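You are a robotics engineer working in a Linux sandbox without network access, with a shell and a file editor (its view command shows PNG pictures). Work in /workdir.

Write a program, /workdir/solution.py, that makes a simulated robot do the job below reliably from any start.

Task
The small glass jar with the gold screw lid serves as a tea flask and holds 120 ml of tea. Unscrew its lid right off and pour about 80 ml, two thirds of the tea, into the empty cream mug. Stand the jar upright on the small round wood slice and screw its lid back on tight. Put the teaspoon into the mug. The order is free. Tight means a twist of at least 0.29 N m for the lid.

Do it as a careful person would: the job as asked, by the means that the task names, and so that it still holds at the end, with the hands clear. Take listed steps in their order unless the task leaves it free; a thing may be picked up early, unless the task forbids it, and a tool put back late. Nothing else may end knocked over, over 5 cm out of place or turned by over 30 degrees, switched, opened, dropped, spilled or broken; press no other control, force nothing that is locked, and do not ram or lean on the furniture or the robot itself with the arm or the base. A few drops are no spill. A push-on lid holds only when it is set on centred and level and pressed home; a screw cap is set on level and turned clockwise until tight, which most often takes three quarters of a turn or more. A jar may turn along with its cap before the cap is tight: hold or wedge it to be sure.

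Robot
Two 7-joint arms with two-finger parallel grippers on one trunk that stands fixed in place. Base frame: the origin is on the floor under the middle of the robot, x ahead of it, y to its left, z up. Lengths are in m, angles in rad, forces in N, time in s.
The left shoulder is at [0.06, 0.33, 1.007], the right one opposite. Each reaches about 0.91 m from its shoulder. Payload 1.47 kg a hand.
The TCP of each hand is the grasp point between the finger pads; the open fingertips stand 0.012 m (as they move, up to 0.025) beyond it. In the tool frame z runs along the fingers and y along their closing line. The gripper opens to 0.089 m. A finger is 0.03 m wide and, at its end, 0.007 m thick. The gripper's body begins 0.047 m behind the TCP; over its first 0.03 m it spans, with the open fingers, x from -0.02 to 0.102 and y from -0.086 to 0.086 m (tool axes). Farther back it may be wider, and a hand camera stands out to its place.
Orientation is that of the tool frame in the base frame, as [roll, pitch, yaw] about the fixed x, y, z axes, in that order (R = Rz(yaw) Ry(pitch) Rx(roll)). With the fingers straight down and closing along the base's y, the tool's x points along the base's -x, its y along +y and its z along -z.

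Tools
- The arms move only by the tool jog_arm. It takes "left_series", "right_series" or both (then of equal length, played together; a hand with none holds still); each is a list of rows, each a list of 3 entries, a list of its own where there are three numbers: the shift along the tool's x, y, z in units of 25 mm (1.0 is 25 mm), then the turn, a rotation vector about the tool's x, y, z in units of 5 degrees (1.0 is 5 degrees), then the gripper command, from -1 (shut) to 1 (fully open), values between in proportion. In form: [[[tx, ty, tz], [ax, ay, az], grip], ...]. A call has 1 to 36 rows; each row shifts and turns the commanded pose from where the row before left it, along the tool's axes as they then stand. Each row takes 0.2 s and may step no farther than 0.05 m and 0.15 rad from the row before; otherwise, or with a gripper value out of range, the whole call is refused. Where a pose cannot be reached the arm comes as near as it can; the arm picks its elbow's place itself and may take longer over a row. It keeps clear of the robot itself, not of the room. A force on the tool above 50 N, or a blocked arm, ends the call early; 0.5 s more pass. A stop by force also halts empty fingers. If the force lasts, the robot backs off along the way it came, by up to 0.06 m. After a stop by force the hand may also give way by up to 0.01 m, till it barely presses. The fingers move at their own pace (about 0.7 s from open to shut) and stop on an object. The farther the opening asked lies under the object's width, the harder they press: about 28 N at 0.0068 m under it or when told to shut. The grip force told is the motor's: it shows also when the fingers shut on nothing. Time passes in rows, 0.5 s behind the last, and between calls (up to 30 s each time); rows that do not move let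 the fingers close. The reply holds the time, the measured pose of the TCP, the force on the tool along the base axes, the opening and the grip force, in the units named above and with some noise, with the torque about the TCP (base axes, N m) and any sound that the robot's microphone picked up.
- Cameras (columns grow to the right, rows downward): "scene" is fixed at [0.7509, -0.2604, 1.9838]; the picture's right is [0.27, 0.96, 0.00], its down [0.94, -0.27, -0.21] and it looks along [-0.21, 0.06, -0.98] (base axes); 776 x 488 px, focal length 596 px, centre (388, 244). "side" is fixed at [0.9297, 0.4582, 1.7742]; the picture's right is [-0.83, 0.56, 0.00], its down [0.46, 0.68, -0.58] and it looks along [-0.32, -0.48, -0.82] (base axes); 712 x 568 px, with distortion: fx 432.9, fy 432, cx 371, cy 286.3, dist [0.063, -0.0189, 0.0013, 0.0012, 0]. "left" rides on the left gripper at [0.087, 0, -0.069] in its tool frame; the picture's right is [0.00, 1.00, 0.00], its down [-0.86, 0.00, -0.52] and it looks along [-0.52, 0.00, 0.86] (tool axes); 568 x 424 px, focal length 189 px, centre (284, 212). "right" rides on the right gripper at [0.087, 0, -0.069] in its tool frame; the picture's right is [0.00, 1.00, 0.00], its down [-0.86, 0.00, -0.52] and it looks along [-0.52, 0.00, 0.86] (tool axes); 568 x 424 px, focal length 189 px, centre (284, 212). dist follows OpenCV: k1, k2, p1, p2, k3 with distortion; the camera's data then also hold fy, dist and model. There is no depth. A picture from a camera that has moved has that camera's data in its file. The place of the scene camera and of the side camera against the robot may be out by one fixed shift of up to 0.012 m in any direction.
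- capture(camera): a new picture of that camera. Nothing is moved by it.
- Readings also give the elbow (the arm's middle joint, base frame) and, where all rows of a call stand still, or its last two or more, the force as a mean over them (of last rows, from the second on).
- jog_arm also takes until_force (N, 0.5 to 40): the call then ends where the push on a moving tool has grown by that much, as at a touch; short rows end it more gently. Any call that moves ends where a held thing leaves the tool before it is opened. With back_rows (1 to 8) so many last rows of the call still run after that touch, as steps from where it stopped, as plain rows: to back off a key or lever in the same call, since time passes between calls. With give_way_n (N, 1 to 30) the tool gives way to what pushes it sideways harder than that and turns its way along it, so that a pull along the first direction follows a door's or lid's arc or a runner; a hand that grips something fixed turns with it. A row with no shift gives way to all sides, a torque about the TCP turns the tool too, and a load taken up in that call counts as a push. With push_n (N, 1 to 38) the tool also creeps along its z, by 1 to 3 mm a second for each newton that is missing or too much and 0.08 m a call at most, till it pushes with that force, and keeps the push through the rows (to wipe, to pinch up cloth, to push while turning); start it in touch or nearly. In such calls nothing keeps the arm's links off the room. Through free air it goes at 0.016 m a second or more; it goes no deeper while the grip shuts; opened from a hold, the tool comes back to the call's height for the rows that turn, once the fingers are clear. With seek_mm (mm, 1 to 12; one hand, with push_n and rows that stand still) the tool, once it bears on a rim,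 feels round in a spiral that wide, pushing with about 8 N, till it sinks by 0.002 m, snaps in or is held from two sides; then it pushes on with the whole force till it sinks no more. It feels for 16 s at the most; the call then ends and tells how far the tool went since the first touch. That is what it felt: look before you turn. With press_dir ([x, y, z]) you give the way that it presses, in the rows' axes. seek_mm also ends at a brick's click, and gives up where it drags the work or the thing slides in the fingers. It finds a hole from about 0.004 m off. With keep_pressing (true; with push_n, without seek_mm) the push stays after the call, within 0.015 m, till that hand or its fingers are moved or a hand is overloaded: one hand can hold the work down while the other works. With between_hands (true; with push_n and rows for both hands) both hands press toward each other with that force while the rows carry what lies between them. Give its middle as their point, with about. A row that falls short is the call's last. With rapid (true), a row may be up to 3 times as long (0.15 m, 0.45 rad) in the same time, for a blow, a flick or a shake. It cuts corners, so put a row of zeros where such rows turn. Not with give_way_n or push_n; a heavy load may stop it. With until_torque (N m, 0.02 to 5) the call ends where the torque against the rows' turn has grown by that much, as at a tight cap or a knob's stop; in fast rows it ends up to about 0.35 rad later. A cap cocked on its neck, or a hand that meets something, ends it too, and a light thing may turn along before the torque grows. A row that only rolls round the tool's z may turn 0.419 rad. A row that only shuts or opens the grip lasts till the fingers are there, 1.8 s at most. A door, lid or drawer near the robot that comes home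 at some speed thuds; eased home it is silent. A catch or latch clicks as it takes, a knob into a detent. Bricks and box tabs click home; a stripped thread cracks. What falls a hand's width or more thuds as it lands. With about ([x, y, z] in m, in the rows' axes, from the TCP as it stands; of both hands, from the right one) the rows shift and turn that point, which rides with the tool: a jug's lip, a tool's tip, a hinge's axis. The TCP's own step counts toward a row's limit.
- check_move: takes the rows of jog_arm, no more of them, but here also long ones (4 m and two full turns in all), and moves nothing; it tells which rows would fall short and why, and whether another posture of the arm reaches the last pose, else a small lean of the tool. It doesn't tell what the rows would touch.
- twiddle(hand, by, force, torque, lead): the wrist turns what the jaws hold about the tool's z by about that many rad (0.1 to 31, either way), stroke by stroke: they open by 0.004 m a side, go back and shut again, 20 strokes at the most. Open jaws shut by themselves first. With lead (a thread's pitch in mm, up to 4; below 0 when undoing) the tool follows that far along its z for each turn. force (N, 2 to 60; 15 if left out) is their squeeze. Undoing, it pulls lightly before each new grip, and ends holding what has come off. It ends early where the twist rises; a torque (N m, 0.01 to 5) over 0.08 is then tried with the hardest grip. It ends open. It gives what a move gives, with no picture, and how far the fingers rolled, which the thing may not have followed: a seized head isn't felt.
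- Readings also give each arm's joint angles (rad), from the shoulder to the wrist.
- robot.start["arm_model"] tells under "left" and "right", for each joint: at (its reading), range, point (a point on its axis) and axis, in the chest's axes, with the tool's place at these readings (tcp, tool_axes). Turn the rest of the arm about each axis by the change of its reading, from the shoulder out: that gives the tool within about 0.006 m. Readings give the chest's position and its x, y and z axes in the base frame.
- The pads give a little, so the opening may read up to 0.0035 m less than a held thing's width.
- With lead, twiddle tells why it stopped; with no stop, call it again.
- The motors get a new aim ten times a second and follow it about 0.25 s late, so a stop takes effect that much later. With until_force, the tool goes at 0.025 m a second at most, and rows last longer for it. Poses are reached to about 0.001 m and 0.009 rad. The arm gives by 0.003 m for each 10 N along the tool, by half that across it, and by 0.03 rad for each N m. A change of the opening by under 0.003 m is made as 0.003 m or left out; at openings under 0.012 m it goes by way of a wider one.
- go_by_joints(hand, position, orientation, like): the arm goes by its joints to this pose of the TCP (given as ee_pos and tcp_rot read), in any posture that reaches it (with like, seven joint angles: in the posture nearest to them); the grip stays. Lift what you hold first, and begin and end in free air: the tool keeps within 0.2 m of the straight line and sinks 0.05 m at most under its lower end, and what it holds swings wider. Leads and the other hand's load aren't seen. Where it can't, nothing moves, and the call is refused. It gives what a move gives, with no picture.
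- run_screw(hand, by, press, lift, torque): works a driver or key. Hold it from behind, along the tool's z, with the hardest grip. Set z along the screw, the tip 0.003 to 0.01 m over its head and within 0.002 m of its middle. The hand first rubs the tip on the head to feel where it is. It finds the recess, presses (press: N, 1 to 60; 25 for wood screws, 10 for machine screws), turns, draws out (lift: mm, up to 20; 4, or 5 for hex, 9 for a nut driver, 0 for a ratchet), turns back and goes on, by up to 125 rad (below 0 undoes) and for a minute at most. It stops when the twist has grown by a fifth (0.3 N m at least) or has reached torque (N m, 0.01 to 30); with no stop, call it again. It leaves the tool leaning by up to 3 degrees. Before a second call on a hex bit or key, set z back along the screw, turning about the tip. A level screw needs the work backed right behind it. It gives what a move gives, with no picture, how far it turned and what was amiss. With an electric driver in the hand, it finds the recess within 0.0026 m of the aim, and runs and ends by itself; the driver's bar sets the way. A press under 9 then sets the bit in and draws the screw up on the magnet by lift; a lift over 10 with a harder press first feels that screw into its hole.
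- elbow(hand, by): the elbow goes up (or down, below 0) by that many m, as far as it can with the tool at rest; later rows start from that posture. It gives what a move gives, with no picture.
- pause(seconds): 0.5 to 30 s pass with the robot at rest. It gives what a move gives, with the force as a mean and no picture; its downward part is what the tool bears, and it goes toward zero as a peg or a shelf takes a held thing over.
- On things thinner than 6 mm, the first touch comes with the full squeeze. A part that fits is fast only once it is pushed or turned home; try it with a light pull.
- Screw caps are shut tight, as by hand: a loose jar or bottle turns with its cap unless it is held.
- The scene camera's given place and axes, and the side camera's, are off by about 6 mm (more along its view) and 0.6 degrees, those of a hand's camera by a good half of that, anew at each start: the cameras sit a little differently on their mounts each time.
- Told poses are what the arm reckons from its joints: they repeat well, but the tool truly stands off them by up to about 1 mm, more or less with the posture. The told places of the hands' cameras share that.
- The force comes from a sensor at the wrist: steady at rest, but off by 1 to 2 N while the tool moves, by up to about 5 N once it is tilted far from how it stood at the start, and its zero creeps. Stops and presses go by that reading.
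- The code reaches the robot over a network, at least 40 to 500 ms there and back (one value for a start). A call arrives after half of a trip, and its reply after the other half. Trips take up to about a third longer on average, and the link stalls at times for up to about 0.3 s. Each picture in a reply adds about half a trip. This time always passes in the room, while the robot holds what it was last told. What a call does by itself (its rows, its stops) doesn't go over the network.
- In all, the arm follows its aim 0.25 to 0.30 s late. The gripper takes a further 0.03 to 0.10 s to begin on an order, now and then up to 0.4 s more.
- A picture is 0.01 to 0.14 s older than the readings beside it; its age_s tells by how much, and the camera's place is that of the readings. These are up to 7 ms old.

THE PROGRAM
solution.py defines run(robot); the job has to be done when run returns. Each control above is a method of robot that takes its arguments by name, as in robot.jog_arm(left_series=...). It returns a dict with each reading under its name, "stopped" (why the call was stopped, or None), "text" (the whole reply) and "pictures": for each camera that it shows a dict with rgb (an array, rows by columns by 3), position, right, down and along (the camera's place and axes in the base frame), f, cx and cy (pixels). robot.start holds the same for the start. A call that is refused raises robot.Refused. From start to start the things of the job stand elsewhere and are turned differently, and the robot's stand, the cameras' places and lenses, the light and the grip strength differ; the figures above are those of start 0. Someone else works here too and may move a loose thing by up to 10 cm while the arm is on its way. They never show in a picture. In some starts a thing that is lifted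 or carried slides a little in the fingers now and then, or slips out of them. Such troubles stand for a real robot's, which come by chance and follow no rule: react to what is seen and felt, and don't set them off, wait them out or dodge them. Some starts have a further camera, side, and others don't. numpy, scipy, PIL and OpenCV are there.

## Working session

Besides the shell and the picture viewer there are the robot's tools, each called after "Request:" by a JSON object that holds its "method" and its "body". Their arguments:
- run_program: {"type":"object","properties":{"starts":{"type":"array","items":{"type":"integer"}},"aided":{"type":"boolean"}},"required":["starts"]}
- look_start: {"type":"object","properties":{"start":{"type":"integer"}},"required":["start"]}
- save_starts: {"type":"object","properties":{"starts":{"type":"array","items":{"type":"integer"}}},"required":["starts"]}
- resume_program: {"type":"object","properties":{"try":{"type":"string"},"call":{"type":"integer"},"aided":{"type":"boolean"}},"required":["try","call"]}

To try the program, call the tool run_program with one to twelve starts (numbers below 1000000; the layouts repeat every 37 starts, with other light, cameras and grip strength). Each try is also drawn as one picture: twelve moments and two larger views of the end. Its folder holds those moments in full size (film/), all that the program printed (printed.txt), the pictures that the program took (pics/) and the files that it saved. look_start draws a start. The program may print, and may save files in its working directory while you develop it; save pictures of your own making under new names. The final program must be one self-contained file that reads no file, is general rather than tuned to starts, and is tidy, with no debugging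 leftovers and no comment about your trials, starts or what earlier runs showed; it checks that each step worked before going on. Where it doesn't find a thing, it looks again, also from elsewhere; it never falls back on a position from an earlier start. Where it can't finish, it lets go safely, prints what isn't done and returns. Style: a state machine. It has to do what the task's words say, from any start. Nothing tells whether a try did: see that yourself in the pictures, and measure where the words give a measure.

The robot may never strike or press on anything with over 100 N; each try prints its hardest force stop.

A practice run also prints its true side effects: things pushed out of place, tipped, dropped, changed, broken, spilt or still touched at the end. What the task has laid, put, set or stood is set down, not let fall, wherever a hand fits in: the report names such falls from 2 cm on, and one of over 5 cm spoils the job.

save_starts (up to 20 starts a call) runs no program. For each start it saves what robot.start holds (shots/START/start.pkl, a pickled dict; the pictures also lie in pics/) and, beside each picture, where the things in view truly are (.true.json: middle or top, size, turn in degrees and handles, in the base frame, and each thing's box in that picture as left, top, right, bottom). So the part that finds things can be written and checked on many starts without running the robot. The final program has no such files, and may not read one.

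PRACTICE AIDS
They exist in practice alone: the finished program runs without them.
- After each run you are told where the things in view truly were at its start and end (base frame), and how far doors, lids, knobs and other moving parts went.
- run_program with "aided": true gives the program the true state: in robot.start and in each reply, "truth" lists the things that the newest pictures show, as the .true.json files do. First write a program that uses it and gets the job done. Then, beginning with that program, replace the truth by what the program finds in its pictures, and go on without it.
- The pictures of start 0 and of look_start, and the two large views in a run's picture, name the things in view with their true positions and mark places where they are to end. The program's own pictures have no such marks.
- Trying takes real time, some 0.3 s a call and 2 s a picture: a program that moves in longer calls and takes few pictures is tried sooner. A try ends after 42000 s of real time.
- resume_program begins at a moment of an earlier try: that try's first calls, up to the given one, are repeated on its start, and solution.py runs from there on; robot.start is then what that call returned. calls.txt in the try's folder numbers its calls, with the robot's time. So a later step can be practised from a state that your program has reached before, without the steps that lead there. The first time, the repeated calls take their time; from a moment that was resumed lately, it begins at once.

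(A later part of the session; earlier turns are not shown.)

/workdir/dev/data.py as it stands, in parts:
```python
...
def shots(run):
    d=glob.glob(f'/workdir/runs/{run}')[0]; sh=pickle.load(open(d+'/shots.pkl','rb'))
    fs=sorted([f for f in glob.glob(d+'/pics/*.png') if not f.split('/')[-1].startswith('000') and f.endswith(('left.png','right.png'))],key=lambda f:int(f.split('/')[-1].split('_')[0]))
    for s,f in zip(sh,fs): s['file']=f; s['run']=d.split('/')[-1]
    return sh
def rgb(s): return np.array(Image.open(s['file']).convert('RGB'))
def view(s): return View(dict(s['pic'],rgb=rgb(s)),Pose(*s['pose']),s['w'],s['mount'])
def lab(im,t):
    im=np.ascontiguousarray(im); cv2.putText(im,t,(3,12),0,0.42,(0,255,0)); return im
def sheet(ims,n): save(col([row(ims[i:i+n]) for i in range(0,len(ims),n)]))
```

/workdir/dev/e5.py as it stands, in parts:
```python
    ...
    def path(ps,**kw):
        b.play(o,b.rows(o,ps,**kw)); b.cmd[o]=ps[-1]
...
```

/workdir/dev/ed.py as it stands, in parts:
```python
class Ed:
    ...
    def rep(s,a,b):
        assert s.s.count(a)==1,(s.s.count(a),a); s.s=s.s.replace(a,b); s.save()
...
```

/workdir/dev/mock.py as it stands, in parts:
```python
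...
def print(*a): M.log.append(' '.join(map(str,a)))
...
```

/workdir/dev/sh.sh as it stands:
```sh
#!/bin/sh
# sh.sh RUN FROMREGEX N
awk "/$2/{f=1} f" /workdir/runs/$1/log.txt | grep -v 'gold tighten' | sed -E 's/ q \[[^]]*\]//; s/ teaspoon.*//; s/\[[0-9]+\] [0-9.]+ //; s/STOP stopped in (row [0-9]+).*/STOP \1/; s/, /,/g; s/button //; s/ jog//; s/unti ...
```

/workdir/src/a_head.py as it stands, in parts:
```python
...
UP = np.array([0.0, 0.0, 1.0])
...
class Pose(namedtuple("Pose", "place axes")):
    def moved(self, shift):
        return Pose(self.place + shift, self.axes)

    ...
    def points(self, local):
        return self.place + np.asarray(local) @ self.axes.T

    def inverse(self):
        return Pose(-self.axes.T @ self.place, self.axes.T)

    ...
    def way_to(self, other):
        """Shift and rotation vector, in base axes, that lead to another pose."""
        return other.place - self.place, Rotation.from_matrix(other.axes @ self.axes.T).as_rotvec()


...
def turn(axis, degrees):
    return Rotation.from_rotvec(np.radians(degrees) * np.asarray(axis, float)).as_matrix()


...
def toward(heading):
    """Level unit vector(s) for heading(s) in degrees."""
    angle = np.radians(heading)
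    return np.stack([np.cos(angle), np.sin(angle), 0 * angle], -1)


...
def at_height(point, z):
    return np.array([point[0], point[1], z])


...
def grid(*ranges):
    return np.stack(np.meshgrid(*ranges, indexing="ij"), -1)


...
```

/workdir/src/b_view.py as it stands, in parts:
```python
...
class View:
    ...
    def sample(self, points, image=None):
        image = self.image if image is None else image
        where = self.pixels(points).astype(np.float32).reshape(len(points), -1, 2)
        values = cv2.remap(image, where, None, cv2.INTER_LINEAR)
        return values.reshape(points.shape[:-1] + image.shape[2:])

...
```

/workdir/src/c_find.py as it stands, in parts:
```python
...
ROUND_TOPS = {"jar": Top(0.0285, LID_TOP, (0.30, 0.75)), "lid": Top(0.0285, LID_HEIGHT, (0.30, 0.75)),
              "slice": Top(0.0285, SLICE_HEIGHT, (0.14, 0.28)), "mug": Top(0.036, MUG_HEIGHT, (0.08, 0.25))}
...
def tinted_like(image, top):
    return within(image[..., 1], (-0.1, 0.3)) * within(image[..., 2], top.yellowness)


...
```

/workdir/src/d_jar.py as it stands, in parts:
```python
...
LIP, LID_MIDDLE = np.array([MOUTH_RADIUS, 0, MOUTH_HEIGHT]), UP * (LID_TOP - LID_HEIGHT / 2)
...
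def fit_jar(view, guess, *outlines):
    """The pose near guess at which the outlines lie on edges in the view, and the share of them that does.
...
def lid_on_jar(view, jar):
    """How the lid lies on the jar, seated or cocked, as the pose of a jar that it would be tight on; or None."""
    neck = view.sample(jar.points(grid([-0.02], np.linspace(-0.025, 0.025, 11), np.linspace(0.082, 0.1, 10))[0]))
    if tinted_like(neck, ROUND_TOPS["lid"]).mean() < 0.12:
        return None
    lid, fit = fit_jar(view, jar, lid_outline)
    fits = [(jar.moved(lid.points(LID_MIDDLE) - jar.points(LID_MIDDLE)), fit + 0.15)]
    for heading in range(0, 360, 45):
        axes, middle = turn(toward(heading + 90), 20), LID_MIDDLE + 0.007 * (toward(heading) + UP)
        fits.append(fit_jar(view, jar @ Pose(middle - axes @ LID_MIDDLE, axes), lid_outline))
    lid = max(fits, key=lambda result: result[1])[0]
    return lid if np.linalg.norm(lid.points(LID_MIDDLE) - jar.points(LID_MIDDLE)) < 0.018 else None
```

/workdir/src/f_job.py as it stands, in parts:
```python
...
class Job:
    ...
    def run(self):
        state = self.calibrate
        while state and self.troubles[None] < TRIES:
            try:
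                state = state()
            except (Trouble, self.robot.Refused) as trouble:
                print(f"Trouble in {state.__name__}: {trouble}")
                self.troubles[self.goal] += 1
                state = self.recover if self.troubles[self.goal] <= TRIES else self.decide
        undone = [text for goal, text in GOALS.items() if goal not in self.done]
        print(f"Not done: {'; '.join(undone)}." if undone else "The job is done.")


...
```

```bash
cd /workdir && cat src/b_view.py src/c_find.py
```

```text
# ---------------------------------------------------------------- pictures

class View:
    """A hand camera picture as log brightness, redness and yellowness relative to the bare desk, and glare."""

    def __init__(self, picture, tool, opening, mount):
        self.tool, self.place = tool, tool.points(mount)
        self.axes = np.column_stack([picture["right"], picture["down"], picture["along"]])
        self.focal, self.centre = picture["f"], np.array([picture["cx"], picture["cy"]]) - 0.5
        rgb = cv2.GaussianBlur(np.asarray(picture["rgb"], np.float32), (0, 0), 0.6)
        red, green, blue = np.moveaxis(np.log(rgb + 12), -1, 0)
        self.image = np.dstack([(red + green + blue) / 3, red - green, green - blue, rgb[..., 1] > 240])
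        self.clear = np.ones(rgb.shape[:2], np.float32)
        self.hide(grid([-0.1, 0.042], [-0.09, 0.09], [-0.047]))
        for side in (-1, 1):
            across = side * (opening / 2 + np.array([-0.002, 0.012]))
            self.hide(grid([-0.017, 0.017], across, finger_reach(opening) + np.array([-0.04, 0.001])))
            self.hide(grid([-0.017, 0.02], [across.mean(), side * 0.09], [-0.047, finger_reach(opening) - 0.035]))
        self.image[..., :3] -= self.desk_colour(rgb, opening)

    def desk_colour(self, rgb, opening):
        """The commonest tint among the bright, even parts of the picture. If they are burnt out, the pads tell it."""
        light = self.image[..., 0]
        even = (np.abs(light - cv2.blur(light, (9, 9))) < 0.02) & (self.clear > 0)
        level = np.percentile(light[even], 80)
        bright = even & (light > level - 0.35)
        unburnt = bright & (rgb.max(-1) < 250)
        if unburnt.sum() > 0.5 * bright.sum():
            return np.float32([level, *np.median(self.image[unburnt, 1:3], axis=0)])
        pads = grid(np.linspace(-0.01, 0.01, 9), (opening / 2 + 0.003) * np.array([-1, 1]), np.linspace(-0.02, 0, 9))
        colour = np.median(self.sample(self.tool.points(pads), rgb).reshape(-1, 3), axis=0)
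        return np.float32([level, *(-0.8 * np.diff(np.log(colour + 1)) - 0.06)])

    def hide(self, tool_points):
        """Mark what lies behind a convex part of the hand or its load as not seen."""
        corners = self.pixels(self.tool.points(tool_points.reshape(-1, 3)))
        cv2.fillConvexPoly(self.clear, cv2.convexHull(corners.round().astype(np.int32)), 0)

    def pixels(self, points):
        local = (points - self.place) @ self.axes
        return self.centre + self.focal * local[..., :2] / np.maximum(local[..., 2:], 0.005)

    def sample(self, points, image=None):
        image = self.image if image is None else image
        where = self.pixels(points).astype(np.float32).reshape(len(points), -1, 2)
        values = cv2.remap(image, where, None, cv2.INTER_LINEAR)
        return values.reshape(points.shape[:-1] + image.shape[2:])

    def sees(self, points):
        return self.sample(points, self.clear) > 0.99


def mount_error(views):
    """Shift of a hand camera on its mount (tool axes), from the outline of the wide open fingers."""
    edges = [([-0.010, 0.0446, 0.0108], [0.012, 0.0446, 0.0108], [0, -1, 0]),
             ([-0.014, 0.0446, -0.024], [-0.014, 0.0446, 0.007], [0, -1, 0]),
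             ([0.0152, 0.0465, 0.0104], [0.0152, 0.0500, 0.0104], [0.7, 0, 0.7]),
             ([0.016, 0.0515, -0.022], [0.016, 0.0515, 0.006], [0, 1, 0])]
    outline = np.vstack([np.linspace(a, b, 10) * [1, side, 1] for a, b, _ in edges for side in (-1, 1)])
    outward = np.vstack([np.tile(out, (10, 1)) * [1, side, 1] for _, _, out in edges for side in (-1, 1)])

    def contrast(shifts, step):
        total = 0
        for view in views:
            outer, inner = (view.sample(view.tool.points(outline + way * outward - shifts[:, None]))[..., 0]
                            for way in max(step, 0.0005) * np.array([1, -1]))
            total = total + np.tanh(3 * (np.exp(outer) - np.exp(inner))).mean(1)
        return total

    return maximise(contrast, [0, 0, 0], [0.009] * 3, 13, 4)[0]


# ---------------------------------------------------------------- finding things on the desk

Top = namedtuple("Top", "radius height yellowness")
ROUND_TOPS = {"jar": Top(0.0285, LID_TOP, (0.30, 0.75)), "lid": Top(0.0285, LID_HEIGHT, (0.30, 0.75)),
              "slice": Top(0.0285, SLICE_HEIGHT, (0.14, 0.28)), "mug": Top(0.036, MUG_HEIGHT, (0.08, 0.25))}
WORK_CENTRE, WORK_HALF = np.array([0.72, 0.0, DESK]), np.array([0.24, 0.64])
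LIKELY_FIT, IN_MUG_FIT, WASHED_OUT_FIT = 0.37, 0.47, 0.5
SURE_FIT = {"jar": 0.56, "lid": 0.62, "slice": 0.72, "mug": 0.62, "spoon": 0.62, "fallen jar": 0.55}
Sighting = namedtuple("Sighting", "fit place heading")


def patch(centre, half, step, z=0.0):
    """Level grid of points round centre."""
    reach = [np.arange(-int(h / step), int(h / step) + 1) * step for h in np.broadcast_to(half, 2)]
    return grid(centre[0] + reach[0], centre[1] + reach[1], [z])[:, :, 0]


def spread(values, kernel):
    """Weighted sum of a map under a kernel, at every place."""
    return cv2.filter2D(np.float32(values), -1, np.float32(kernel), borderType=cv2.BORDER_CONSTANT)


def mean_under(values, mask):
    return spread(values, mask) / mask.sum()


def ramp(values, low, high):
    return np.clip((values - low) / (high - low), 0, 1)


def within(values, limits):
    return ramp(np.minimum(values - limits[0], limits[1] - values), -0.05, 0)


def colouring(image):
    """How far the tint is off the desk's, outside glare."""
    return np.abs(image[..., 1:3]).sum(-1) * (1 - image[..., 3])


def is_washed_out(view, place):
    return view.sample(patch(place, 0.05, 0.005, DESK))[..., 3].mean() > 0.8


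def tinted_like(image, top):
    return within(image[..., 1], (-0.1, 0.3)) * within(image[..., 2], top.yellowness)


def blend(views, points, features):
    """Maps of features over a level grid, merged from the views with the nearest counting most, and what is seen."""
    total, weights = 0, 0
    for view in views:
        weight = cv2.erode(np.float32(view.sees(points)), np.ones((3, 3)))
        weight = weight * (0.3 / np.linalg.norm(points - view.place, axis=-1)) ** 6
        total, weights = total + weight * np.array(features(view.sample(points))), weights + weight
    return (*(total / (weights + 1e-9)), weights > 0)


def edge_field(layers, step):
    """Squared slopes as complex numbers; their angle is twice that of the edge's normal."""
    slope_x, slope_y = np.gradient(layers, step, axis=(0, 1))
    return ((slope_x + 1j * slope_y) ** 2).sum(-1)


def narrow_peaks(values, width):
    """By how much the parts narrower than width (in cells) rise above their surroundings."""
    disc = cv2.getStructuringElement(cv2.MORPH_ELLIPSE, (int(width) | 1,) * 2)
    return cv2.morphologyEx(values, cv2.MORPH_TOPHAT, disc)


def peak(fit, feet, heading=0.0):
    index = np.unravel_index(np.argmax(fit), fit.shape)
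    return Sighting(fit[index], feet[index], heading)


def match_round(views, top, centre, half, step):
    """How well (0 to 1) and where a round top of the right size and tint fits the views best."""
    def features(image):
        edges, glare = edge_field(image[..., :3] * [1, 2, 3], step), image[..., 3]
        return edges / (np.abs(edges) + (12 - 8 * glare) ** 2), np.maximum(tinted_like(image, top), glare)

    points = patch(centre, np.add(half, top.radius + 0.005), step, centre[2] + top.height)
    edges, tinted, seen = blend(views, points, features)
    offsets = patch([0, 0], top.radius + 0.005, step) @ [1, 1j, 0]
    band = np.exp(-((np.abs(offsets) - top.radius) / max(step, 0.0015)) ** 2)
    fit = 0
    for order in (1, 2):
        found = np.abs(edges) * np.exp(order * 1j * np.angle(edges))
        wanted = band * np.exp(order * 2j * np.angle(offsets))
        fit = fit + (spread(found.real, wanted.real) + spread(found.imag, wanted.imag)) / 2
    fit /= np.maximum(spread(seen, band), 0.55 * band.sum())
    inside = np.abs(np.abs(offsets) - top.radius + 0.007) < 0.004
    fit *= ramp(spread(tinted.real, inside) / (spread(seen, inside) + 0.1), 0.15, 0.5)
    return peak(fit, points - UP * top.height)


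def match_spoon(views, centre, half, step, headings):
    """How well, where and at which heading (toward the bowl) bright metal has the teaspoon's shape.

    Its handle may hang over the desk's front edge.
    """
    def features(image):
        light = image[..., 0]
        grey = 1 - ramp(colouring(image), 0.18, 0.28)
        glint = narrow_peaks(light, 0.008 / step)
        broad, thin = (np.maximum(glint, narrow_peaks(-light, width / step)) for width in (0.04, 0.016))
        busy = np.max([1 - grey, ramp(broad, 0.2, 0.5), ramp(thin, 0.06, 0.2), ramp(-light, 0.6, 0.9)], axis=0)
        return grey * ramp(broad, 0.1, 0.35), grey * ramp(thin, 0.04, 0.18), busy

    points = patch(centre, np.add(half, 0.09), step, DESK)
    broad, thin, busy, seen = blend(views, points + UP * 0.009, features)
    bare = cv2.erode(np.float32(seen & (busy < 0.5)), np.ones((int(0.007 / step), int(0.03 / step))))
    overhang = points[np.argmax(bare.sum(1) > 0.3 * seen.sum(1)), 0, 0] - points[..., 0]
    busy = np.where(overhang > 0, np.minimum(busy, 0.2), busy)
    offsets = patch([0, 0], 0.09, step)
    sightings = []
    for heading in headings:
        along, across = offsets @ toward(heading), np.abs(offsets @ toward(heading + 90))
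        off_bowl = (np.hypot((along - 0.048) / 0.022, across / 0.0145) - 1) * 0.0145
        off_handle = np.maximum(across - 0.003 + 0.02 * along, np.abs(along + 0.023) - 0.047)
        flank = (np.abs(np.minimum(off_bowl, off_handle) - 0.01) < 0.004) * np.where(along < 0.025, 3, 1)
        bowl, handle = mean_under(broad, off_bowl < 0), mean_under(thin, off_handle < 0)
        fit = np.sqrt(np.maximum(bowl * handle, 0)) - mean_under(busy + 0.5 * ~seen, flank)
        sightings.append(peak(fit * (overhang < 0.025 * toward(heading)[0] - 0.012), points, heading))
    return max(sightings, key=lambda sighting: sighting.fit)


def match_fallen_jar(views, centre, half, step, headings):
    """How well, where and at which heading (toward the lid) a patch of tea with a gold bar at its end shows."""
    def features(image):
        light, redness, yellowness = np.moveaxis(image[..., :3], -1, 0)
        gold = ramp(yellowness - redness / 2, 0.1, 0.25) * ramp(redness, -0.2, -0.1)
        tea = ramp(redness - yellowness, 0, 0.12) * ramp(redness, 0.1, 0.2)
        return gold, tea * ramp(-light, 0.2, 0.4), np.max([gold, tea, ramp(-light, 0.7, 1)], axis=0)

    points = patch(centre, np.add(half, 0.07), step, DESK)
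    gold, tea, busy, seen = blend(views, points + UP * JAR_RADIUS, features)
    offsets = patch([0, 0], 0.07, step)
    sightings = []
    for heading in headings:
        along, across = offsets @ toward(heading), np.abs(offsets @ toward(heading + 90))
        flank = np.abs(np.maximum(np.abs(along) - LID_TOP / 2, across - JAR_RADIUS) - 0.007) < 0.006
        lid = mean_under(gold, (np.abs(along - 0.036) < 0.009) & (across < LID_RADIUS))
        body = mean_under(tea, (np.abs(along + 0.013) < 0.027) & (across < 0.025))
        clutter = mean_under(busy + 0.5 * ~seen, flank)
        sightings.append(peak(np.sqrt(np.maximum(lid * body, 0)) - clutter, points, heading))
    return max(sightings, key=lambda sighting: sighting.fit)


def sight(views, name, centre=WORK_CENTRE, half=WORK_HALF):
    """The best match for a thing within half of centre: first roughly, then finely."""
    if name in ROUND_TOPS:
        rough = match_round(views, ROUND_TOPS[name], centre, half, 0.002)
        fine = match_round(views, ROUND_TOPS[name], rough.place, 0.004, 0.0007)
    else:
        match = match_spoon if name == "spoon" else match_fallen_jar
        rough = match(views, centre, half, 0.002, np.arange(0, 360, 6))
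        fine = match(views, rough.place, 0.004, 0.001, rough.heading + np.arange(-6, 7, 1.5))
    return fine._replace(fit=rough.fit)


def handle_heading(views, mug):
    """Direction in which a narrow cream bar stands off the mug."""
    headings = np.arange(0, 360, 5)
    bars = mug + UP * (MUG_HEIGHT - 0.015) + toward(headings)[:, None] * np.linspace(0.046, 0.068, 8)[:, None]
    aside = toward(headings + 90)[:, None] * 0.013
    score = 0
    for view in views:
        middle, left, right = (view.sample(bars + way * aside)[..., 2] for way in (0, 1, -1))
        seen = view.sees(bars + aside) & view.sees(bars - aside)
        score = score + (seen * np.tanh(15 * (middle - np.maximum(left, right))).clip(0)).sum(1)
    return headings[np.argmax(score)]


def spoon_in_mug(view, mug):
    """How clearly (0 to 1) a thin bar slants out of the mug across its rim."""
    heading, aside, out = np.moveaxis(grid(np.arange(0, 360, 3), np.arange(-0.012, 0.013, 0.003),
                                           np.linspace(-0.006, 0.052, 24)).reshape(-1, 24, 3), -1, 0)
    across = toward(heading + 90)
    bars = mug + out[..., None] * (toward(heading) + 1.8 * UP) + aside[..., None] * across + UP * 0.034
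    middle, left, right = (view.sample(bars + way * across)[..., :3] * [1, 2, 2] for way in (0, 0.007, -0.007))
    contrast = np.maximum(middle - np.maximum(left, right), np.minimum(left, right) - middle).max(-1)
    return ramp(contrast, 0.08, 0.25).mean(1).max()


def bare_desk(views):
    """Points on the desk, and how far from each the desk is seen to be bare."""
    def features(image):
        light = image[..., 0]
        rough = np.abs(light - cv2.GaussianBlur(light, (0, 0), 1.5)) > 0.15
        return [rough | (colouring(image) > 0.17) | (light < -1.2)]

    step = 0.005
    points = patch(WORK_CENTRE, WORK_HALF, step, DESK)
    covered, seen = blend(views, points, features)
    free = np.pad(seen & (covered < 0.5), 1).astype(np.uint8)
    return points.reshape(-1, 3), step * cv2.distanceTransform(free, cv2.DIST_L2, 5)[1:-1, 1:-1].ravel()
```

```bash
cd /workdir && cat > /tmp/l1.py <<'E'
exec(open('/workdir/dev/data.py').read())
sh=shots('031_start13')
ims=[]
for s in sh:
    if s['n'] in (74,87,106,126):
        im=rgb(s); v=view(s)
        jar=Pose(*s['pose'])@Pose(*s['jih'])
        lid=lid_on_jar(v,jar)
        print(s['n'], None if lid is None else ((jar.inverse()@lid).points(LID_MIDDLE), np.degrees(np.arccos((jar.inverse()@lid).axes[2,2]))), jar.inverse().points(s['truth']['lid']['centre']), s['truth']['lid'])
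        ims.append(lab(cv2.resize(im[100:424,130:440],None,fx=1.3,fy=1.3),str(s['n'])))
sheet(ims,2)
E
python3 /tmp/l1.py
```

```text
74 None [ 0.159 -0.18   0.117] {'name': 'lid', 'centre': [0.66, -0.44, 1.047], 'size': [0.058, 0.057, 0.015], 'yaw': 74.0, 'tilt': 4, 'foot_top_z': [1.036, 1.057]}
87 (array([-0.007, -0.001,  0.088]), np.float64(0.0)) [-0.008 -0.001  0.089] {'name': 'lid', 'centre': [0.655, -0.196, 1.017], 'size': [0.058, 0.057, 0.015], 'yaw': -75.0, 'tilt': 24, 'foot_top_z': [0.994, 1.04]}
106 (array([0.001, 0.003, 0.088]), np.float64(nan)) [-0.     0.004  0.089] {'name': 'lid', 'centre': [0.663, -0.197, 1.013], 'size': [0.058, 0.057, 0.015], 'yaw': -68.0, 'tilt': 13, 'foot_top_z': [0.996, 1.029]}
126 None [-0.022 -0.016  0.075] {'name': 'lid', 'centre': [0.632, -0.197, 1.003], 'size': [0.058, 0.057, 0.015], 'yaw': -68.0, 'tilt': 64, 'foot_top_z': [0.964, 1.043]}/tmp/l1.py:9: RuntimeWarning: invalid value encountered in arccos
  print(s['n'], None if lid is None else ((jar.inverse()@lid).points(LID_MIDDLE), np.degrees(np.arccos((jar.inverse()@lid).axes[2,2]))), jar.inverse().points(s['truth']['lid']['centre']), s['truth']['lid'])
```

View /tmp/m.png

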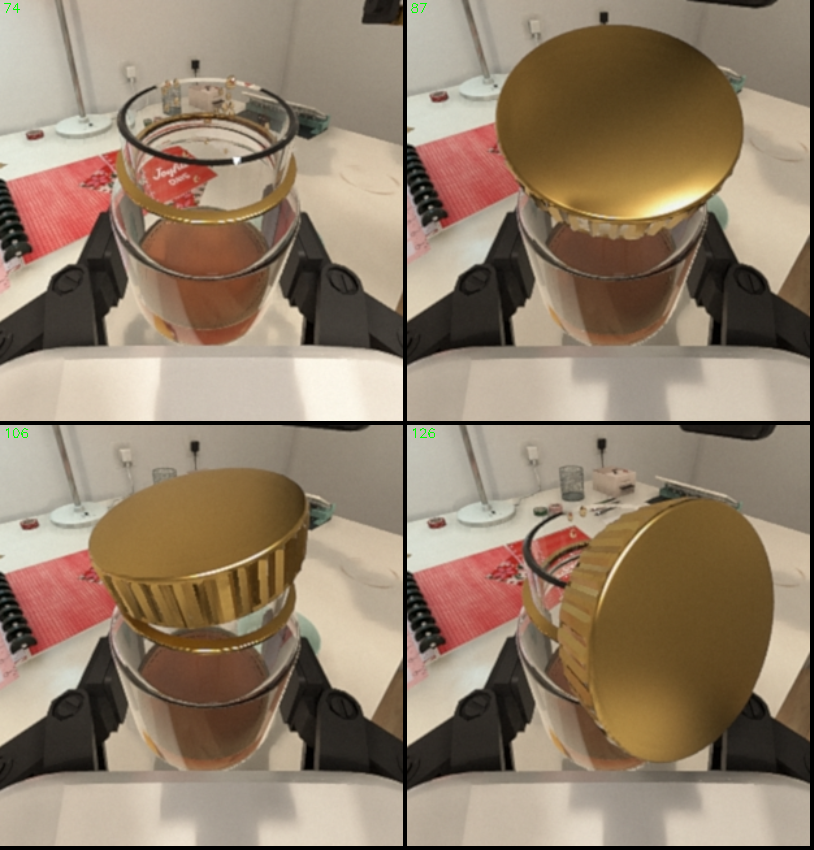

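```bash
cd /workdir && cat > /tmp/l2.py <<'E'
exec(open('/workdir/dev/data.py').read())
import os
from multiprocessing import Pool
def one(r):
    out=[]
    try: sh=shots(r)
    except Exception as e: return out
    for s in sh:
        if not isinstance(s,dict) or s.get('state') not in('tighten','fetch_lid') or not s.get('jih') or 'file' not in s or s['w']>0.07: continue
        v=view(s); jar=Pose(*s['pose'])@Pose(*s['jih'])
        neck = v.sample(jar.points(grid([-0.02], np.linspace(-0.025, 0.025, 11), np.linspace(0.082, 0.1, 10))[0]))
        if tinted_like(neck, ROUND_TOPS["lid"]).mean() < 0.12: continue
        lid,fit=fit_jar(v,jar,lid_outline); d=jar.inverse()@lid
        fits=[]
        for heading in range(0, 360, 45):
            axes, middle = turn(toward(heading + 90), 20), LID_MIDDLE + 0.007 * (toward(heading) + UP)
            fits.append(fit_jar(v, jar @ Pose(middle - axes @ LID_MIDDLE, axes), lid_outline))
        l2,f2=max(fits,key=lambda x:x[1]); d2=jar.inverse()@l2
        t=s['truth'].get('lid') if 'lid' in s['new'] else None
        tl=lambda d:np.degrees(np.arccos(min(d.axes[2,2],1)))
        out.append('%-14s %3d  A f%.2f t%4.1f %s | B f%.2f t%4.1f %s | true %s'%(r,s['n'],fit,tl(d),np.round((d.points(LID_MIDDLE)-LID_MIDDLE)*1000,1),f2,tl(d2),np.round((d2.points(LID_MIDDLE)-LID_MIDDLE)*1000,1),(t['tilt'],np.round((jar.inverse().points(t['centre'])-LID_MIDDLE)*1000,0).tolist()) if t else ''))
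    return out
rs=sorted(r for r in os.listdir('/workdir/runs') if r[:3]>='018' and os.path.exists(f'/workdir/runs/{r}/shots.pkl'))
with Pool(os.cpu_count()) as p:
    for o in p.map(one,rs):
        for l in o: print(l)
E
nproc; OMP_NUM_THREADS=1 python3 /tmp/l2.py > /tmp/l2.txt; wc -l /tmp/l2.txt; sed -E 's/ +/ /g; s/_start/_/' /tmp/l2.txt | cut -c1-120
```

```text
2
103 /tmp/l2.txt
018_0 69 A f0.81 t 2.0 [2.3 0.1 0.9] | B f0.81 t 1.9 [2.3 0.1 0.9] | true (1, [1.0, -0.0, 2.0])
018_38 67 A f0.80 t 1.1 [2.1 0.2 1.7] | B f0.57 t18.8 [ 1.2 0.1 -1.1] | true (1, [1.0, 1.0, 2.0])
018_40 91 A f0.80 t 0.6 [1.1 0.1 1.4] | B f0.79 t 0.6 [1.1 0.4 1.4] | true (1, [0.0, -1.0, 2.0])
018_41 71 A f0.76 t 0.2 [1.9 0. 2.7] | B f0.77 t 0.1 [2.5 0.1 2.5] | true (0, [2.0, -0.0, 4.0])
018_48 68 A f0.80 t 0.3 [ 2. -0.1 2.4] | B f0.81 t 0.3 [ 2. -0. 2.4] | true (0, [1.0, 0.0, 3.0])
018_53 70 A f0.76 t 0.4 [1.8 0.2 2.6] | B f0.74 t 0.6 [1.7 0.2 2.6] | true (1, [0.0, 1.0, 3.0])
018_63 86 A f0.78 t 0.6 [1.5 0.7 2. ] | B f0.76 t 0.6 [1.4 0.4 2. ] | true (0, [-0.0, 0.0, 2.0])
018_69 72 A f0.77 t 0.4 [ 1.2 -0.3 2.5] | B f0.58 t17.3 [-0.2 -0.4 -0.4] | true (0, [1.0, 0.0, 3.0])
019_25 72 A f0.78 t 5.3 [ 4.1 0. -1.1] | B f0.79 t 5.2 [ 4.3 -0. -1.2] | true (5, [3.0, 0.0, -0.0])
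019_32 69 A f0.79 t 0.8 [2.3 0.1 2.7] | B f0.79 t 0.8 [2.2 0.1 2.7] | true (1, [1.0, 0.0, 4.0])
019_35 77 A f0.79 t 0.9 [2. 0.2 2.2] | B f0.79 t 1.0 [2. 0.2 2.2] | true (1, [0.0, 0.0, 3.0])
019_42 85 A f0.79 t 3.7 [3.6 0.1 0.2] | B f0.79 t 3.6 [3.7 0.3 0.2] | true (4, [2.0, 0.0, 1.0])
019_54 70 A f0.75 t 1.0 [2.7 0.2 2.4] | B f0.53 t 8.1 [ 0.1 -0.2 -0.8] | true (1, [2.0, 0.0, 3.0])
019_59 69 A f0.78 t 0.4 [1. 0.3 2. ] | B f0.80 t 0.3 [1. 0.1 2. ] | true (1, [-0.0, 1.0, 2.0])
019_61 93 A f0.81 t 0.6 [ 0.7 -0.5 0.8] | B f0.79 t 0.3 [ 1.3 -0.3 0.6] | true (1, [-0.0, -1.0, 1.0])
019_77 84 A f0.78 t 1.9 [ 4.2 -0.4 1.9] | B f0.75 t 2.0 [ 4.1 -0.6 2. ] | true (2, [3.0, -1.0, 3.0])
020_10 73 A f0.82 t 0.6 [ 3.2 -0.1 2.2] | B f0.79 t 0.7 [ 3.2 -0. 2.1] | true (0, [1.0, -0.0, 4.0])
020_19 82 A f0.78 t 0.9 [2.6 0.5 2.2] | B f0.78 t 1.0 [2.4 0.7 2.3] | true (1, [1.0, -1.0, 3.0])
020_27 68 A f0.78 t 0.4 [2.4 0.1 1.7] | B f0.79 t 0.4 [2.4 0.1 1.7] | true (0, [0.0, -1.0, 2.0])
020_28 74 A f0.77 t 0.6 [ 2.4 -0.2 2.1] | B f0.57 t14.2 [ 1.1 -0. -0.5] | true (0, [2.0, -0.0, 2.0])
020_34 77 A f0.78 t 0.7 [2.5 0.1 1.8] | B f0.67 t 1.2 [2.2 0.1 1.7] | true (0, [1.0, -2.0, 2.0])
020_36 76 A f0.53 t 2.1 [2.4 0.3 1.9] | B f0.74 t 2.8 [2.3 0.4 1.8] | true (0, [2.0, -2.0, 1.0])
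020_49 68 A f0.79 t 0.7 [2.5 0. 1.6] | B f0.78 t 0.8 [2.4 0. 1.6] | true (0, [1.0, 0.0, 2.0])
020_58 76 A f0.80 t 0.5 [2.2 0. 2.2] | B f0.79 t 0.5 [2. 0. 2.2] | true (1, [1.0, -1.0, 3.0])
020_68 75 A f0.77 t 1.0 [3. 0. 2.1] | B f0.71 t 0.7 [ 3.6 -0.1 2.1] | true (1, [1.0, 0.0, 2.0])
020_88 75 A f0.78 t 1.6 [2.5 0.1 2.1] | B f0.77 t 1.7 [2.4 0.1 2.2] | true (1, [1.0, 0.0, 3.0])
023_19 75 A f0.80 t 1.1 [2.8 0.4 2. ] | B f0.81 t 1.3 [2.7 0.4 2.1] | true (1, [1.0, -1.0, 3.0])
023_28 74 A f0.76 t 0.7 [ 2.3 -0.1 2. ] | B f0.76 t 0.8 [ 2.2 -0.1 2.1] | true (0, [1.0, 0.0, 2.0])
023_29 73 A f0.51 t 9.1 [ 1.5 -0.1 -2.1] | B f0.55 t 4.1 [ 1.3 0.4 -4. ] | true (0, [1.0, 1.0, 2.0])
023_30 73 A f0.76 t 0.5 [2.6 0.4 1.8] | B f0.77 t 0.6 [2.5 0.3 1.7] | true (0, [1.0, 0.0, 3.0])
023_33 72 A f0.78 t 0.9 [ 2. -0.2 2.2] | B f0.58 t15.4 [ 0.5 -0.2 -0.5] | true (1, [0.0, 2.0, 4.0])
023_65 74 A f0.75 t 1.2 [ 1.9 -0.2 2.2] | B f0.75 t 1.1 [ 2.1 -0.3 2.1] | true (1, [1.0, 0.0, 3.0])
023_7 75 A f0.79 t 0.5 [2.4 0.3 1.9] | B f0.57 t19.0 [ 0.4 0.2 -0.6] | true (0, [0.0, 1.0, 3.0])
023_74 76 A f0.79 t 0.8 [2.7 0.2 2. ] | B f0.78 t 0.9 [2.6 0.2 1.9] | true (1, [1.0, 0.0, 3.0])
023_8 72 A f0.77 t 0.4 [2.8 0.1 2.1] | B f0.76 t 0.4 [2.8 0. 2. ] | true (0, [0.0, -0.0, 3.0])
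023_93 74 A f0.72 t 0.5 [ 1.9 -0.3 1.9] | B f0.72 t 0.8 [ 1.7 -0.3 2.1] | true (0, [0.0, -0.0, 3.0])
024_19 58 A f0.39 t 5.1 [ 0.6 0.1 -3.2] | B f0.77 t20.3 [ 3.3 -5.4 5.3] | true (20, [2.0, -7.0, 7.0])
024_19 77 A f0.38 t 4.9 [ 0.5 -0.2 -3.5] | B f0.74 t20.2 [ 4.3 -5.9 5.6] | true (21, [3.0, -8.0, 6.0])
024_19 96 A f0.39 t 5.4 [ 0.7 -0. -3.4] | B f0.73 t20.3 [ 4.5 -5.8 5.8] | true (20, [3.0, -8.0, 5.0])
024_28 94 A f0.75 t 1.2 [ 3. -0.2 2.3] | B f0.73 t 1.2 [ 2.8 -0.1 2.4] | true (0, [2.0, -0.0, 2.0])
024_33 101 A f0.78 t 0.7 [ 2.1 -0.1 2.1] | B f0.76 t 0.7 [ 2. -0.2 2. ] | true (0, [-0.0, 2.0, 4.0])
024_74 84 A f0.75 t 0.6 [2.5 0.1 1.9] | B f0.74 t 0.7 [2.5 0.1 1.8] | true (1, [1.0, -0.0, 3.0])
024_74 113 A f0.70 t 0.4 [ 2. 0.4 -0.7] | B f0.65 t 5.7 [-0. 0.3 -2.7] | true (0, [0.0, -0.0, 0.0])
024_8 77 A f0.78 t 0.3 [2.7 0.3 2. ] | B f0.55 t 8.8 [ 0.3 0.1 -1.6] | true (0, [-0.0, -0.0, 3.0])
025_19 101 A f0.76 t 1.0 [-0.9 11.4 10.5] | B f0.75 t 1.3 [-1.4 11.3 10.6] | true (179, [-4.0, 10.0, 11.0])
025_19 118 A f0.83 t 1.0 [-0.8 5.4 10.7] | B f0.76 t 1.1 [-1.2 5.6 10.6] | true (179, [-3.0, 4.0, 11.0])
025_19 134 A f0.78 t 1.4 [ 4.7 0.5 10.6] | B f0.77 t 1.5 [ 4.6 0.4 10.6] | true (179, [3.0, -1.0, 11.0])
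025_19 152 A f0.83 t 1.3 [ 1.7 3.8 10.8] | B f0.82 t 1.3 [ 1.9 3.7 10.7] | true (179, [0.0, 2.0, 11.0])
025_19 169 A f0.81 t 1.3 [ 0.3 5.6 10.6] | B f0.70 t 4.9 [-0.9 5.8 9.8] | true (179, [-2.0, 4.0, 11.0])
025_19 185 A f0.83 t 1.3 [-4.4 0.1 10.7] | B f0.83 t 1.4 [-4.4 0. 10.7] | true (179, [-5.0, -2.0, 11.0])
025_30 56 A f0.40 t16.9 [-19. 10.8 -14.2] | B f0.56 t31.3 [-27.6 6.7 -15.7] | true (77, [-34.0, 8.0, -18.0])
025_33 96 A f0.79 t 0.3 [ 1.2 -0.3 1.8] | B f0.67 t 0.9 [ 1. -0.4 1.7] | true (1, [-0.0, 2.0, 3.0])
025_74 56 A f0.81 t 0.9 [2.5 0.3 1.9] | B f0.55 t 8.9 [ 0.5 -0.1 -1.9] | true (1, [2.0, -0.0, 2.0])
025_74 84 A f0.83 t 0.3 [ 1.7 -0.1 2.1] | B f0.52 t19.6 [-0.2 -0.5 -0.9] | true (1, [1.0, -1.0, 3.0])
025_8 74 A f0.78 t 1.9 [2.7 0.1 2.1] | B f0.78 t 1.9 [2.6 0.1 2.2] | true (1, [2.0, -0.0, 4.0])
026_30 59 A f0.36 t17.1 [-19.9 14.1 -10.8] | B f0.56 t30.0 [-28.3 9.4 -12.7] | true (83, [-35.0, 10.0, -15.0])
026_30 78 A f0.39 t16.6 [-15.9 13.1 -13.9] | B f0.57 t34.8 [-27. 8. -15.9] | true (79, [-34.0, 10.0, -18.0])
026_30 97 A f0.38 t15.8 [-14.9 13.6 -14.1] | B f0.53 t33.5 [-26.6 8.6 -15.9] | true (78, [-33.0, 10.0, -18.0])
026_30 129 A f0.40 t16.0 [-14.1 13.5 -14.4] | B f0.52 t34.1 [-26.6 8.2 -15.9] | true (78, [-33.0, 10.0, -17.0])
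026_30 151 A f0.37 t15.2 [-13.4 13.7 -14.1] | B f0.48 t32.5 [-25.7 8.7 -15.8] | true (78, [-32.0, 10.0, -16.0])
026_30 164 A f0.39 t15.7 [-14.2 13.7 -14.3] | B f0.55 t33.5 [-26.5 8.3 -15.9] | true (78, [-33.0, 10.0, -18.0])
026_30 189 A f0.38 t16.4 [-14.5 13.5 -14.6] | B f0.55 t33.2 [-26.3 8.4 -16. ] | true (78, [-33.0, 10.0, -17.0])
026_8 106 A f0.77 t 1.4 [2.6 0.6 1.8] | B f0.55 t20.6 [ 1.5 0.1 -1.2] | true (1, [1.0, 1.0, 3.0])
026_94 75 A f0.80 t 0.4 [ 2.3 -0.1 2. ] | B f0.81 t 0.4 [ 2.3 -0.1 2.1] | true (1, [1.0, 1.0, 1.0])
026_95 82 A f0.76 t 1.3 [2.7 0.1 2.2] | B f0.58 t17.8 [ 1.3 -0. -0.4] | true (1, [1.0, 1.0, 2.0])
026_97 78 A f0.78 t 0.7 [ 2.3 -0.3 2. ] | B f0.61 t15.4 [ 1.3 0. -0.4] | true (0, [1.0, 0.0, 2.0])
026_98 75 A f0.81 t 0.1 [1.8 0.2 1.9] | B f0.57 t16.2 [ 1. 0.1 -0.4] | true (0, [0.0, -0.0, 2.0])
028_7 80 A f0.77 t 0.6 [1.9 0.4 2.1] | B f0.56 t19.3 [-0.2 0. -0.7] | true (1, [1.0, -0.0, 2.0])
029_1 84 A f0.77 t 0.7 [2.4 0.3 2.1] | B f0.75 t 0.7 [2.4 0.3 2.1] | true (1, [1.0, 0.0, 3.0])
029_13 81 A f0.68 t 2.2 [1.8 0. 0.4] | B f0.65 t 1.2 [ 1.9 -0. 0.6] | true (1, [0.0, 1.0, 1.0])
030_13 88 A f0.74 t15.6 [-2.8 0.7 13.2] | B f0.76 t16.0 [-2.8 0.8 13.2] | true (14, [-3.0, 2.0, 15.0])
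030_13 106 A f0.40 t 1.8 [ 1.6 0. -6.9] | B f0.77 t25.1 [10.9 7.4 6.3] | true (25, [10.0, 8.0, 7.0])
030_13 111 A f0.39 t 2.3 [ 1.7 0.1 -7. ] | B f0.79 t25.1 [11. 7.5 6.3] | true (25, [10.0, 8.0, 7.0])
030_13 116 A f0.39 t 2.2 [ 1.6 0.1 -7.3] | B f0.79 t25.2 [10.8 7.4 6.2] | true (25, [10.0, 8.0, 8.0])
030_13 121 A f0.37 t 0.6 [ 1.5 -0.1 -6.6] | B f0.80 t25.2 [10.8 7.4 6.3] | true (25, [10.0, 8.0, 7.0])
030_13 126 A f0.38 t 1.5 [ 1.6 0.1 -7. ] | B f0.78 t25.2 [10.9 7.4 6.2] | true (25, [10.0, 8.0, 7.0])
030_13 131 A f0.40 t 2.7 [ 1.7 0.1 -7.5] | B f0.79 t25.3 [10.9 7.4 6.2] | true (25, [10.0, 8.0, 7.0])
030_19 111 A f0.84 t 0.7 [ 3.9 -2. 10. ] | B f0.85 t 0.6 [ 3.9 -1.9 10. ] | true (180, [3.0, -4.0, 11.0])
030_19 128 A f0.82 t 0.4 [ 3.4 -1. 10.2] | B f0.82 t 0.3 [ 3.4 -1. 10.2] | true (180, [2.0, -3.0, 10.0])
030_19 146 A f0.84 t 1.3 [-5.2 8.8 9.8] | B f0.85 t 1.0 [-5.1 8.8 9.9] | true (180, [-6.0, 7.0, 11.0])
030_19 165 A f0.82 t 1.6 [-4. -3.3 10.2] | B f0.83 t 1.1 [-3.9 -3.4 10.3] | true (179, [-5.0, -5.0, 11.0])
030_19 184 A f0.84 t 2.3 [-0.5 3.5 11.1] | B f0.85 t 2.2 [-0.5 3.5 11.1] | true (178, [-1.0, 2.0, 12.0])
030_19 204 A f0.79 t 0.7 [ 2.3 -2.2 10.4] | B f0.80 t 0.6 [ 2.3 -2.2 10.4] | true (179, [1.0, -4.0, 11.0])
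030_25 90 A f0.76 t15.4 [-5.1 -1.5 12.6] | B f0.64 t16.7 [-6.7 -0.9 12.2] | true (14, [-6.0, -2.0, 14.0])
030_25 108 A f0.42 t 7.7 [-0.2 0.1 -2.5] | B f0.81 t20.0 [5.7 5.2 6.6] | true (21, [5.0, 5.0, 6.0])
030_25 127 A f0.69 t 1.9 [ 0.5 -0.1 1.3] | B f0.70 t 1.6 [ 0.6 -0.1 1.3] | true (0, [1.0, -0.0, 3.0])
030_25 144 A f0.78 t 0.2 [1.7 0.6 1. ] | B f0.57 t14.7 [ 0.7 0.5 -1.6] | true (0, [1.0, 0.0, 2.0])
030_3 109 A f0.78 t23.5 [-6.8 -2.6 12. ] | B f0.78 t23.4 [-6.9 -2.6 12. ] | true (21, [-7.0, -2.0, 13.0])
030_3 128 A f0.45 t15.9 [-2.6 1.8 5. ] | B f0.74 t19.0 [-2.3 1.4 4.2] | true (18, [-2.0, 2.0, 4.0])
030_3 147 A f0.73 t 2.8 [ 0.3 -0.2 1.3] | B f0.73 t 2.0 [ 0.5 -0.2 1.5] | true (0, [1.0, -1.0, 1.0])
030_3 166 A f0.87 t 0.8 [ 1.3 -0.4 1.2] | B f0.55 t16.8 [ 0.7 -0.4 -1.5] | true (1, [1.0, -1.0, 1.0])
030_5 106 A f0.67 t 9.8 [-1.7 -1.6 4.3] | B f0.65 t11.6 [-2.4 -1.9 4.1] | true (7, [-1.0, -1.0, 5.0])
030_5 139 A f0.80 t 2.3 [4.1 0.6 0.4] | B f0.62 t 8.5 [ 2.6 0.1 -2.6] | true (3, [3.0, 0.0, -0.0])
031_13 87 A f0.88 t25.3 [-7.4 -1. 4.6] | B f0.91 t25.5 [-7.4 -1. 4.5] | true (24, [-8.0, -1.0, 6.0])
031_13 106 A f0.77 t13.2 [1. 2.6 4.4] | B f0.79 t13.0 [1.1 2.5 4.4] | true (13, [-0.0, 4.0, 5.0])
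031_13 126 A f0.28 t 4.7 [-15.5 -7.5 -7. ] | B f0.35 t24.0 [-15.2 -5.5 -2.1] | true (64, [-22.0, -16.0, -8.0])
031_19 86 A f0.30 t14.3 [-0.1 1.3 -2.4] | B f0.82 t24.7 [4.1 7.8 3.1] | true (24, [3.0, 6.0, 4.0])
031_19 105 A f0.66 t 1.2 [0.6 0.1 1.5] | B f0.65 t 0.8 [0.6 0.1 1.7] | true (1, [-0.0, -2.0, 2.0])
031_19 124 A f0.78 t 1.4 [0.9 2.3 0.1] | B f0.78 t 1.5 [0.8 2.3 0. ] | true (1, [-1.0, 1.0, 1.0])
031_25 93 A f0.70 t 1.6 [0.7 0.1 1.3] | B f0.74 t 0.3 [1.6 0.5 1.5] | true (1, [1.0, -1.0, 3.0])
031_25 111 A f0.80 t 0.5 [1.6 0.7 0.3] | B f0.56 t 8.5 [ 0. 0.4 -3. ] | true (1, [1.0, 1.0, 1.0])
031_3 135 A f0.63 t 3.5 [ 0.9 -0.3 0.7] | B f0.55 t 5.1 [ 0.3 -0.7 0.6] | true (0, [2.0, 0.0, 1.0])
031_3 154 A f0.81 t 0.1 [ 1.2 -0.7 -0.3] | B f0.54 t19.1 [ 0.4 -0.6 -3.2] | true (1, [1.0, -1.0, -1.0])
```

```bash
cd /workdir && python3 - <<'E'
import sys; sys.path.insert(0,'dev')
from ed import Ed
e=Ed('d_jar.py')
e.rep('''    lid, fit = fit_jar(view, jar, lid_outline)
    fits = [(jar.moved(lid.points(LID_MIDDLE) - jar.points(LID_MIDDLE)), fit + 0.15)]
''','''    fits = [fit_jar(view, jar, lid_outline)]
''')
e.rep('''    return lid if np.linalg.norm(lid.points(LID_MIDDLE) - jar.points(LID_MIDDLE)) < 0.018 else None
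''','''    shift = lid.points(LID_MIDDLE) - jar.points(LID_MIDDLE)
    if np.linalg.norm(shift) > 0.018:
        return None
    is_cocked = shift[2] > 0 and np.linalg.norm(jar.way_to(lid)[1]) > np.radians(7)
    return lid if is_cocked else jar.moved(at_height(shift, max(shift[2], 0)))
''')
E
cat dev/ed.py; tail -16 src/d_jar.py
for d in runs/01[89]* runs/02*; do f=$d/log.txt; [ -f $f ] || f=$d/printed.txt; if ! grep -q INJECT $f; then echo "$(basename $d): $(grep -h '^Trouble' $f | sed 's/Trouble in //' | cut -c1-60 | sort | uniq -c | tr -s ' ' | tr '\n' ';')"; fi; done | cut -c1-200 | grep -v ': $' ; ls runs | wc -l
```

```text
class Ed:
    def __init__(s,p): s.p='/workdir/src/'+p; s.s=open(s.p).read()
    def rep(s,a,b):
        assert s.s.count(a)==1,(s.s.count(a),a); s.s=s.s.replace(a,b); s.save()
    def between(s,a,b,new):
        i=s.s.index(a); j=s.s.index(b,i); s.s=s.s[:i]+new+s.s[j:]; s.save()
    def save(s): open(s.p,'w').write(s.s)
    """How the lid lies on the jar, seated or cocked, as the pose of a jar that it would be tight on; or None."""
    neck = view.sample(jar.points(grid([-0.02], np.linspace(-0.025, 0.025, 11), np.linspace(0.082, 0.1, 10))[0]))
    if tinted_like(neck, ROUND_TOPS["lid"]).mean() < 0.12:
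        return None
    fits = [fit_jar(view, jar, lid_outline)]
    for heading in range(0, 360, 45):
        axes, middle = turn(toward(heading + 90), 20), LID_MIDDLE + 0.007 * (toward(heading) + UP)
        fits.append(fit_jar(view, jar @ Pose(middle - axes @ LID_MIDDLE, axes), lid_outline))
    lid = max(fits, key=lambda result: result[1])[0]
    shift = lid.points(LID_MIDDLE) - jar.points(LID_MIDDLE)
    if np.linalg.norm(shift) > 0.018:
        return None
    is_cocked = shift[2] > 0 and np.linalg.norm(jar.way_to(lid)[1]) > np.radians(7)
    return lid if is_cocked else jar.moved(at_height(shift, max(shift[2], 0)))


018_start0:  2 take_spoon: the spoon is not in the left hand;
018_start40:  6 put_spoon_in: the mug is out of reach with the spoon;
018_start63:  1 take_jar: the jar is not where it was;
018_start69:  6 approach_mug: the mug is out of the pour hand's reach;
019_start35:  1 take_spoon: the left hand has missed the spoon; 1 take_spoon: the spoon has slipped out of the left hand;
019_start61:  3 set_lid_on: stopped in row 3 (left hand): it sank and bears ;
020_start19:  2 stand_jar: the jar has moved; 4 take_jar: the slice has not been found;
020_start28:  1 stand_jar: the jar has moved;
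020_start34:  2 take_spoon: the spoon has slipped out of the left hand;
020_start36:  1 take_spoon: the left hand has missed the spoon;
020_start68:  1 take_spoon: the left hand has missed the spoon;
020_start88:  2 take_spoon: the spoon has slipped out of the left hand;
023_start8:  1 take_spoon: the spoon has slipped out of the left hand;
027_start101:  1 take_spoon: the left hand has missed the spoon;
027_start1133:  1 take_spoon: the spoon has moved;
027_start215:  1 put_spoon_in: the spoon is not to be seen in the mug; 15 take_jar: the jar has not been found; 1 take_jar: the jar has slipped out of the right hand; 1 take_spoon: the spoon has slipp
027_start447:  1 take_spoon: the spoon has slipped out of the left hand;
027_start562:  1 take_spoon: the left hand has missed the spoon;
027_start678:  1 take_spoon: the left hand has missed the spoon;
027_start904:  1 take_jar: the slice has not been found;
029_start19:  15 right_jar: the fallen jar is not where it was; 1 take_jar: the jar has slipped out of the right hand;
137
```

```bash
cd /workdir && dev/sh.sh 029_start19 'take_jar' 12; grep 'SIGHT right_jar' runs/029_start19/log.txt | head -5;  grep 'LOOK right_jar' runs/029_start19/log.txt | head -5 | cut -c1-150; ls runs/027_start215; sed -n 18,32p runs/027_start215/calls.txt | cut -c1-200
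```

```text
20 take_jar go_ r 0  [.7524,-.4117,.9893] [3.14,-.175,-.117] F [-.1,-.1,.2] T [.03,-.01,.02] w .0888 .0 
21 LOOK take_jar right jar [.754,-.412,.794] t0 y135.0 lid [.754,-.412,.834] t0 y135.0
   SIGHT take_jar jar fit .88 [.754,-.412] err [.0,-.0]
22 take_jar r 5  [.7519,-.4111,.8798] [3.14,-.175,-.117] F [.0,.2,.2] T [-.02,.0,.01] w .0888 .0 
23 LOOK take_jar right jar [.754,-.412,.794] t0 y135.0 lid [.754,-.412,.834] t0 y135.0
   SIGHT take_jar jar fit .74 [.753,-.412] err [-.7,-.0]
24 take_jar r 1  [.7523,-.412,.8796] [3.14,-.175,-.117] F [.1,.0,.4] T [.01,.04,.0] w .0761 .0 
25 take_jar r 1  [.7506,-.4118,.8697] [-3.138,-.169,-.118] F [.2,.2,.6] T [-.03,.05,.0] w .0761 .1 
26 take_jar r 5 {'force': 6} [.7517,-.4112,.8481] [3.14,-.176,-.117] F [.3,.1,.2] T [.0,.05,.0] w .0761 .1 
27 take_jar r 1  [.7507,-.4122,.8501] [3.14,-.176,-.117] F [-.2,.0,.2] T [.02,.0,.01] w .0761 .0 
28 take_jar r 1  [.7507,-.4122,.8502] [3.14,-.176,-.117] F [-.2,-.1,.2] T [.03,-.02,.01] w .0576 27.6 
29 take_jar r 10  [.7518,-.4123,.945] [-3.139,-.178,-.119] F [-.2,.3,.2] T [-.03,-.02,-.01] w .0 22.2 STOP row 7
   SIGHT right_jar fallen jar fit 0.72 [0.502, -0.57] 
   SIGHT right_jar fallen jar fit 0.00 [0.694, -0.465] 
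   SIGHT right_jar fallen jar fit 0.00 [0.503, -0.614] 
   SIGHT right_jar fallen jar fit 0.74 [0.502, -0.57] 
   SIGHT right_jar fallen jar fit 0.74 [0.502, -0.57] 
64 LOOK right_jar left button jar [0.73, -0.328, 0.784] t90 y-11.0 lid [0.739, -0.289, 0.784] t90 y-11.0 teaspoon [0.648, 0.163, 0.757] t0 y14.0
66 LOOK right_jar left button jar [0.73, -0.328, 0.784] t90 y-11.0 lid [0.739, -0.289, 0.784] t90 y-11.0 teaspoon [0.648, 0.163, 0.757] t0 y14.0
68 LOOK right_jar right button jar [0.73, -0.328, 0.784] t90 y-11.0 lid [0.739, -0.289, 0.784] t90 y-11.0 teaspoon [0.648, 0.163, 0.757] t0 y14.0
70 LOOK right_jar right button jar [0.73, -0.328, 0.784] t90 y-11.0 lid [0.739, -0.289, 0.784] t90 y-11.0 teaspoon [0.648, 0.163, 0.757] t0 y14.0
72 LOOK right_jar right button jar [0.73, -0.328, 0.784] t90 y-11.0 lid [0.739, -0.289, 0.784] t90 y-11.0 teaspoon [0.648, 0.163, 0.757] t0 y14.0
calls.txt
film
film.png
pics
printed.txt
solution.py
18 25.4 s capture
19 28.1 s go_by_joints
20 33.6 s go_by_joints
21 33.8 s capture
22 35.7 s jog_arm
23 35.9 s capture
24 37.2 s jog_arm
25 38.3 s jog_arm
26 39.8 s jog_arm
27 41.9 s jog_arm
28 44.0 s jog_arm
29 44.9 s jog_arm
30 45.8 s jog_arm
31 46.8 s go_by_joints
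32 48.1 s jog_arm
```

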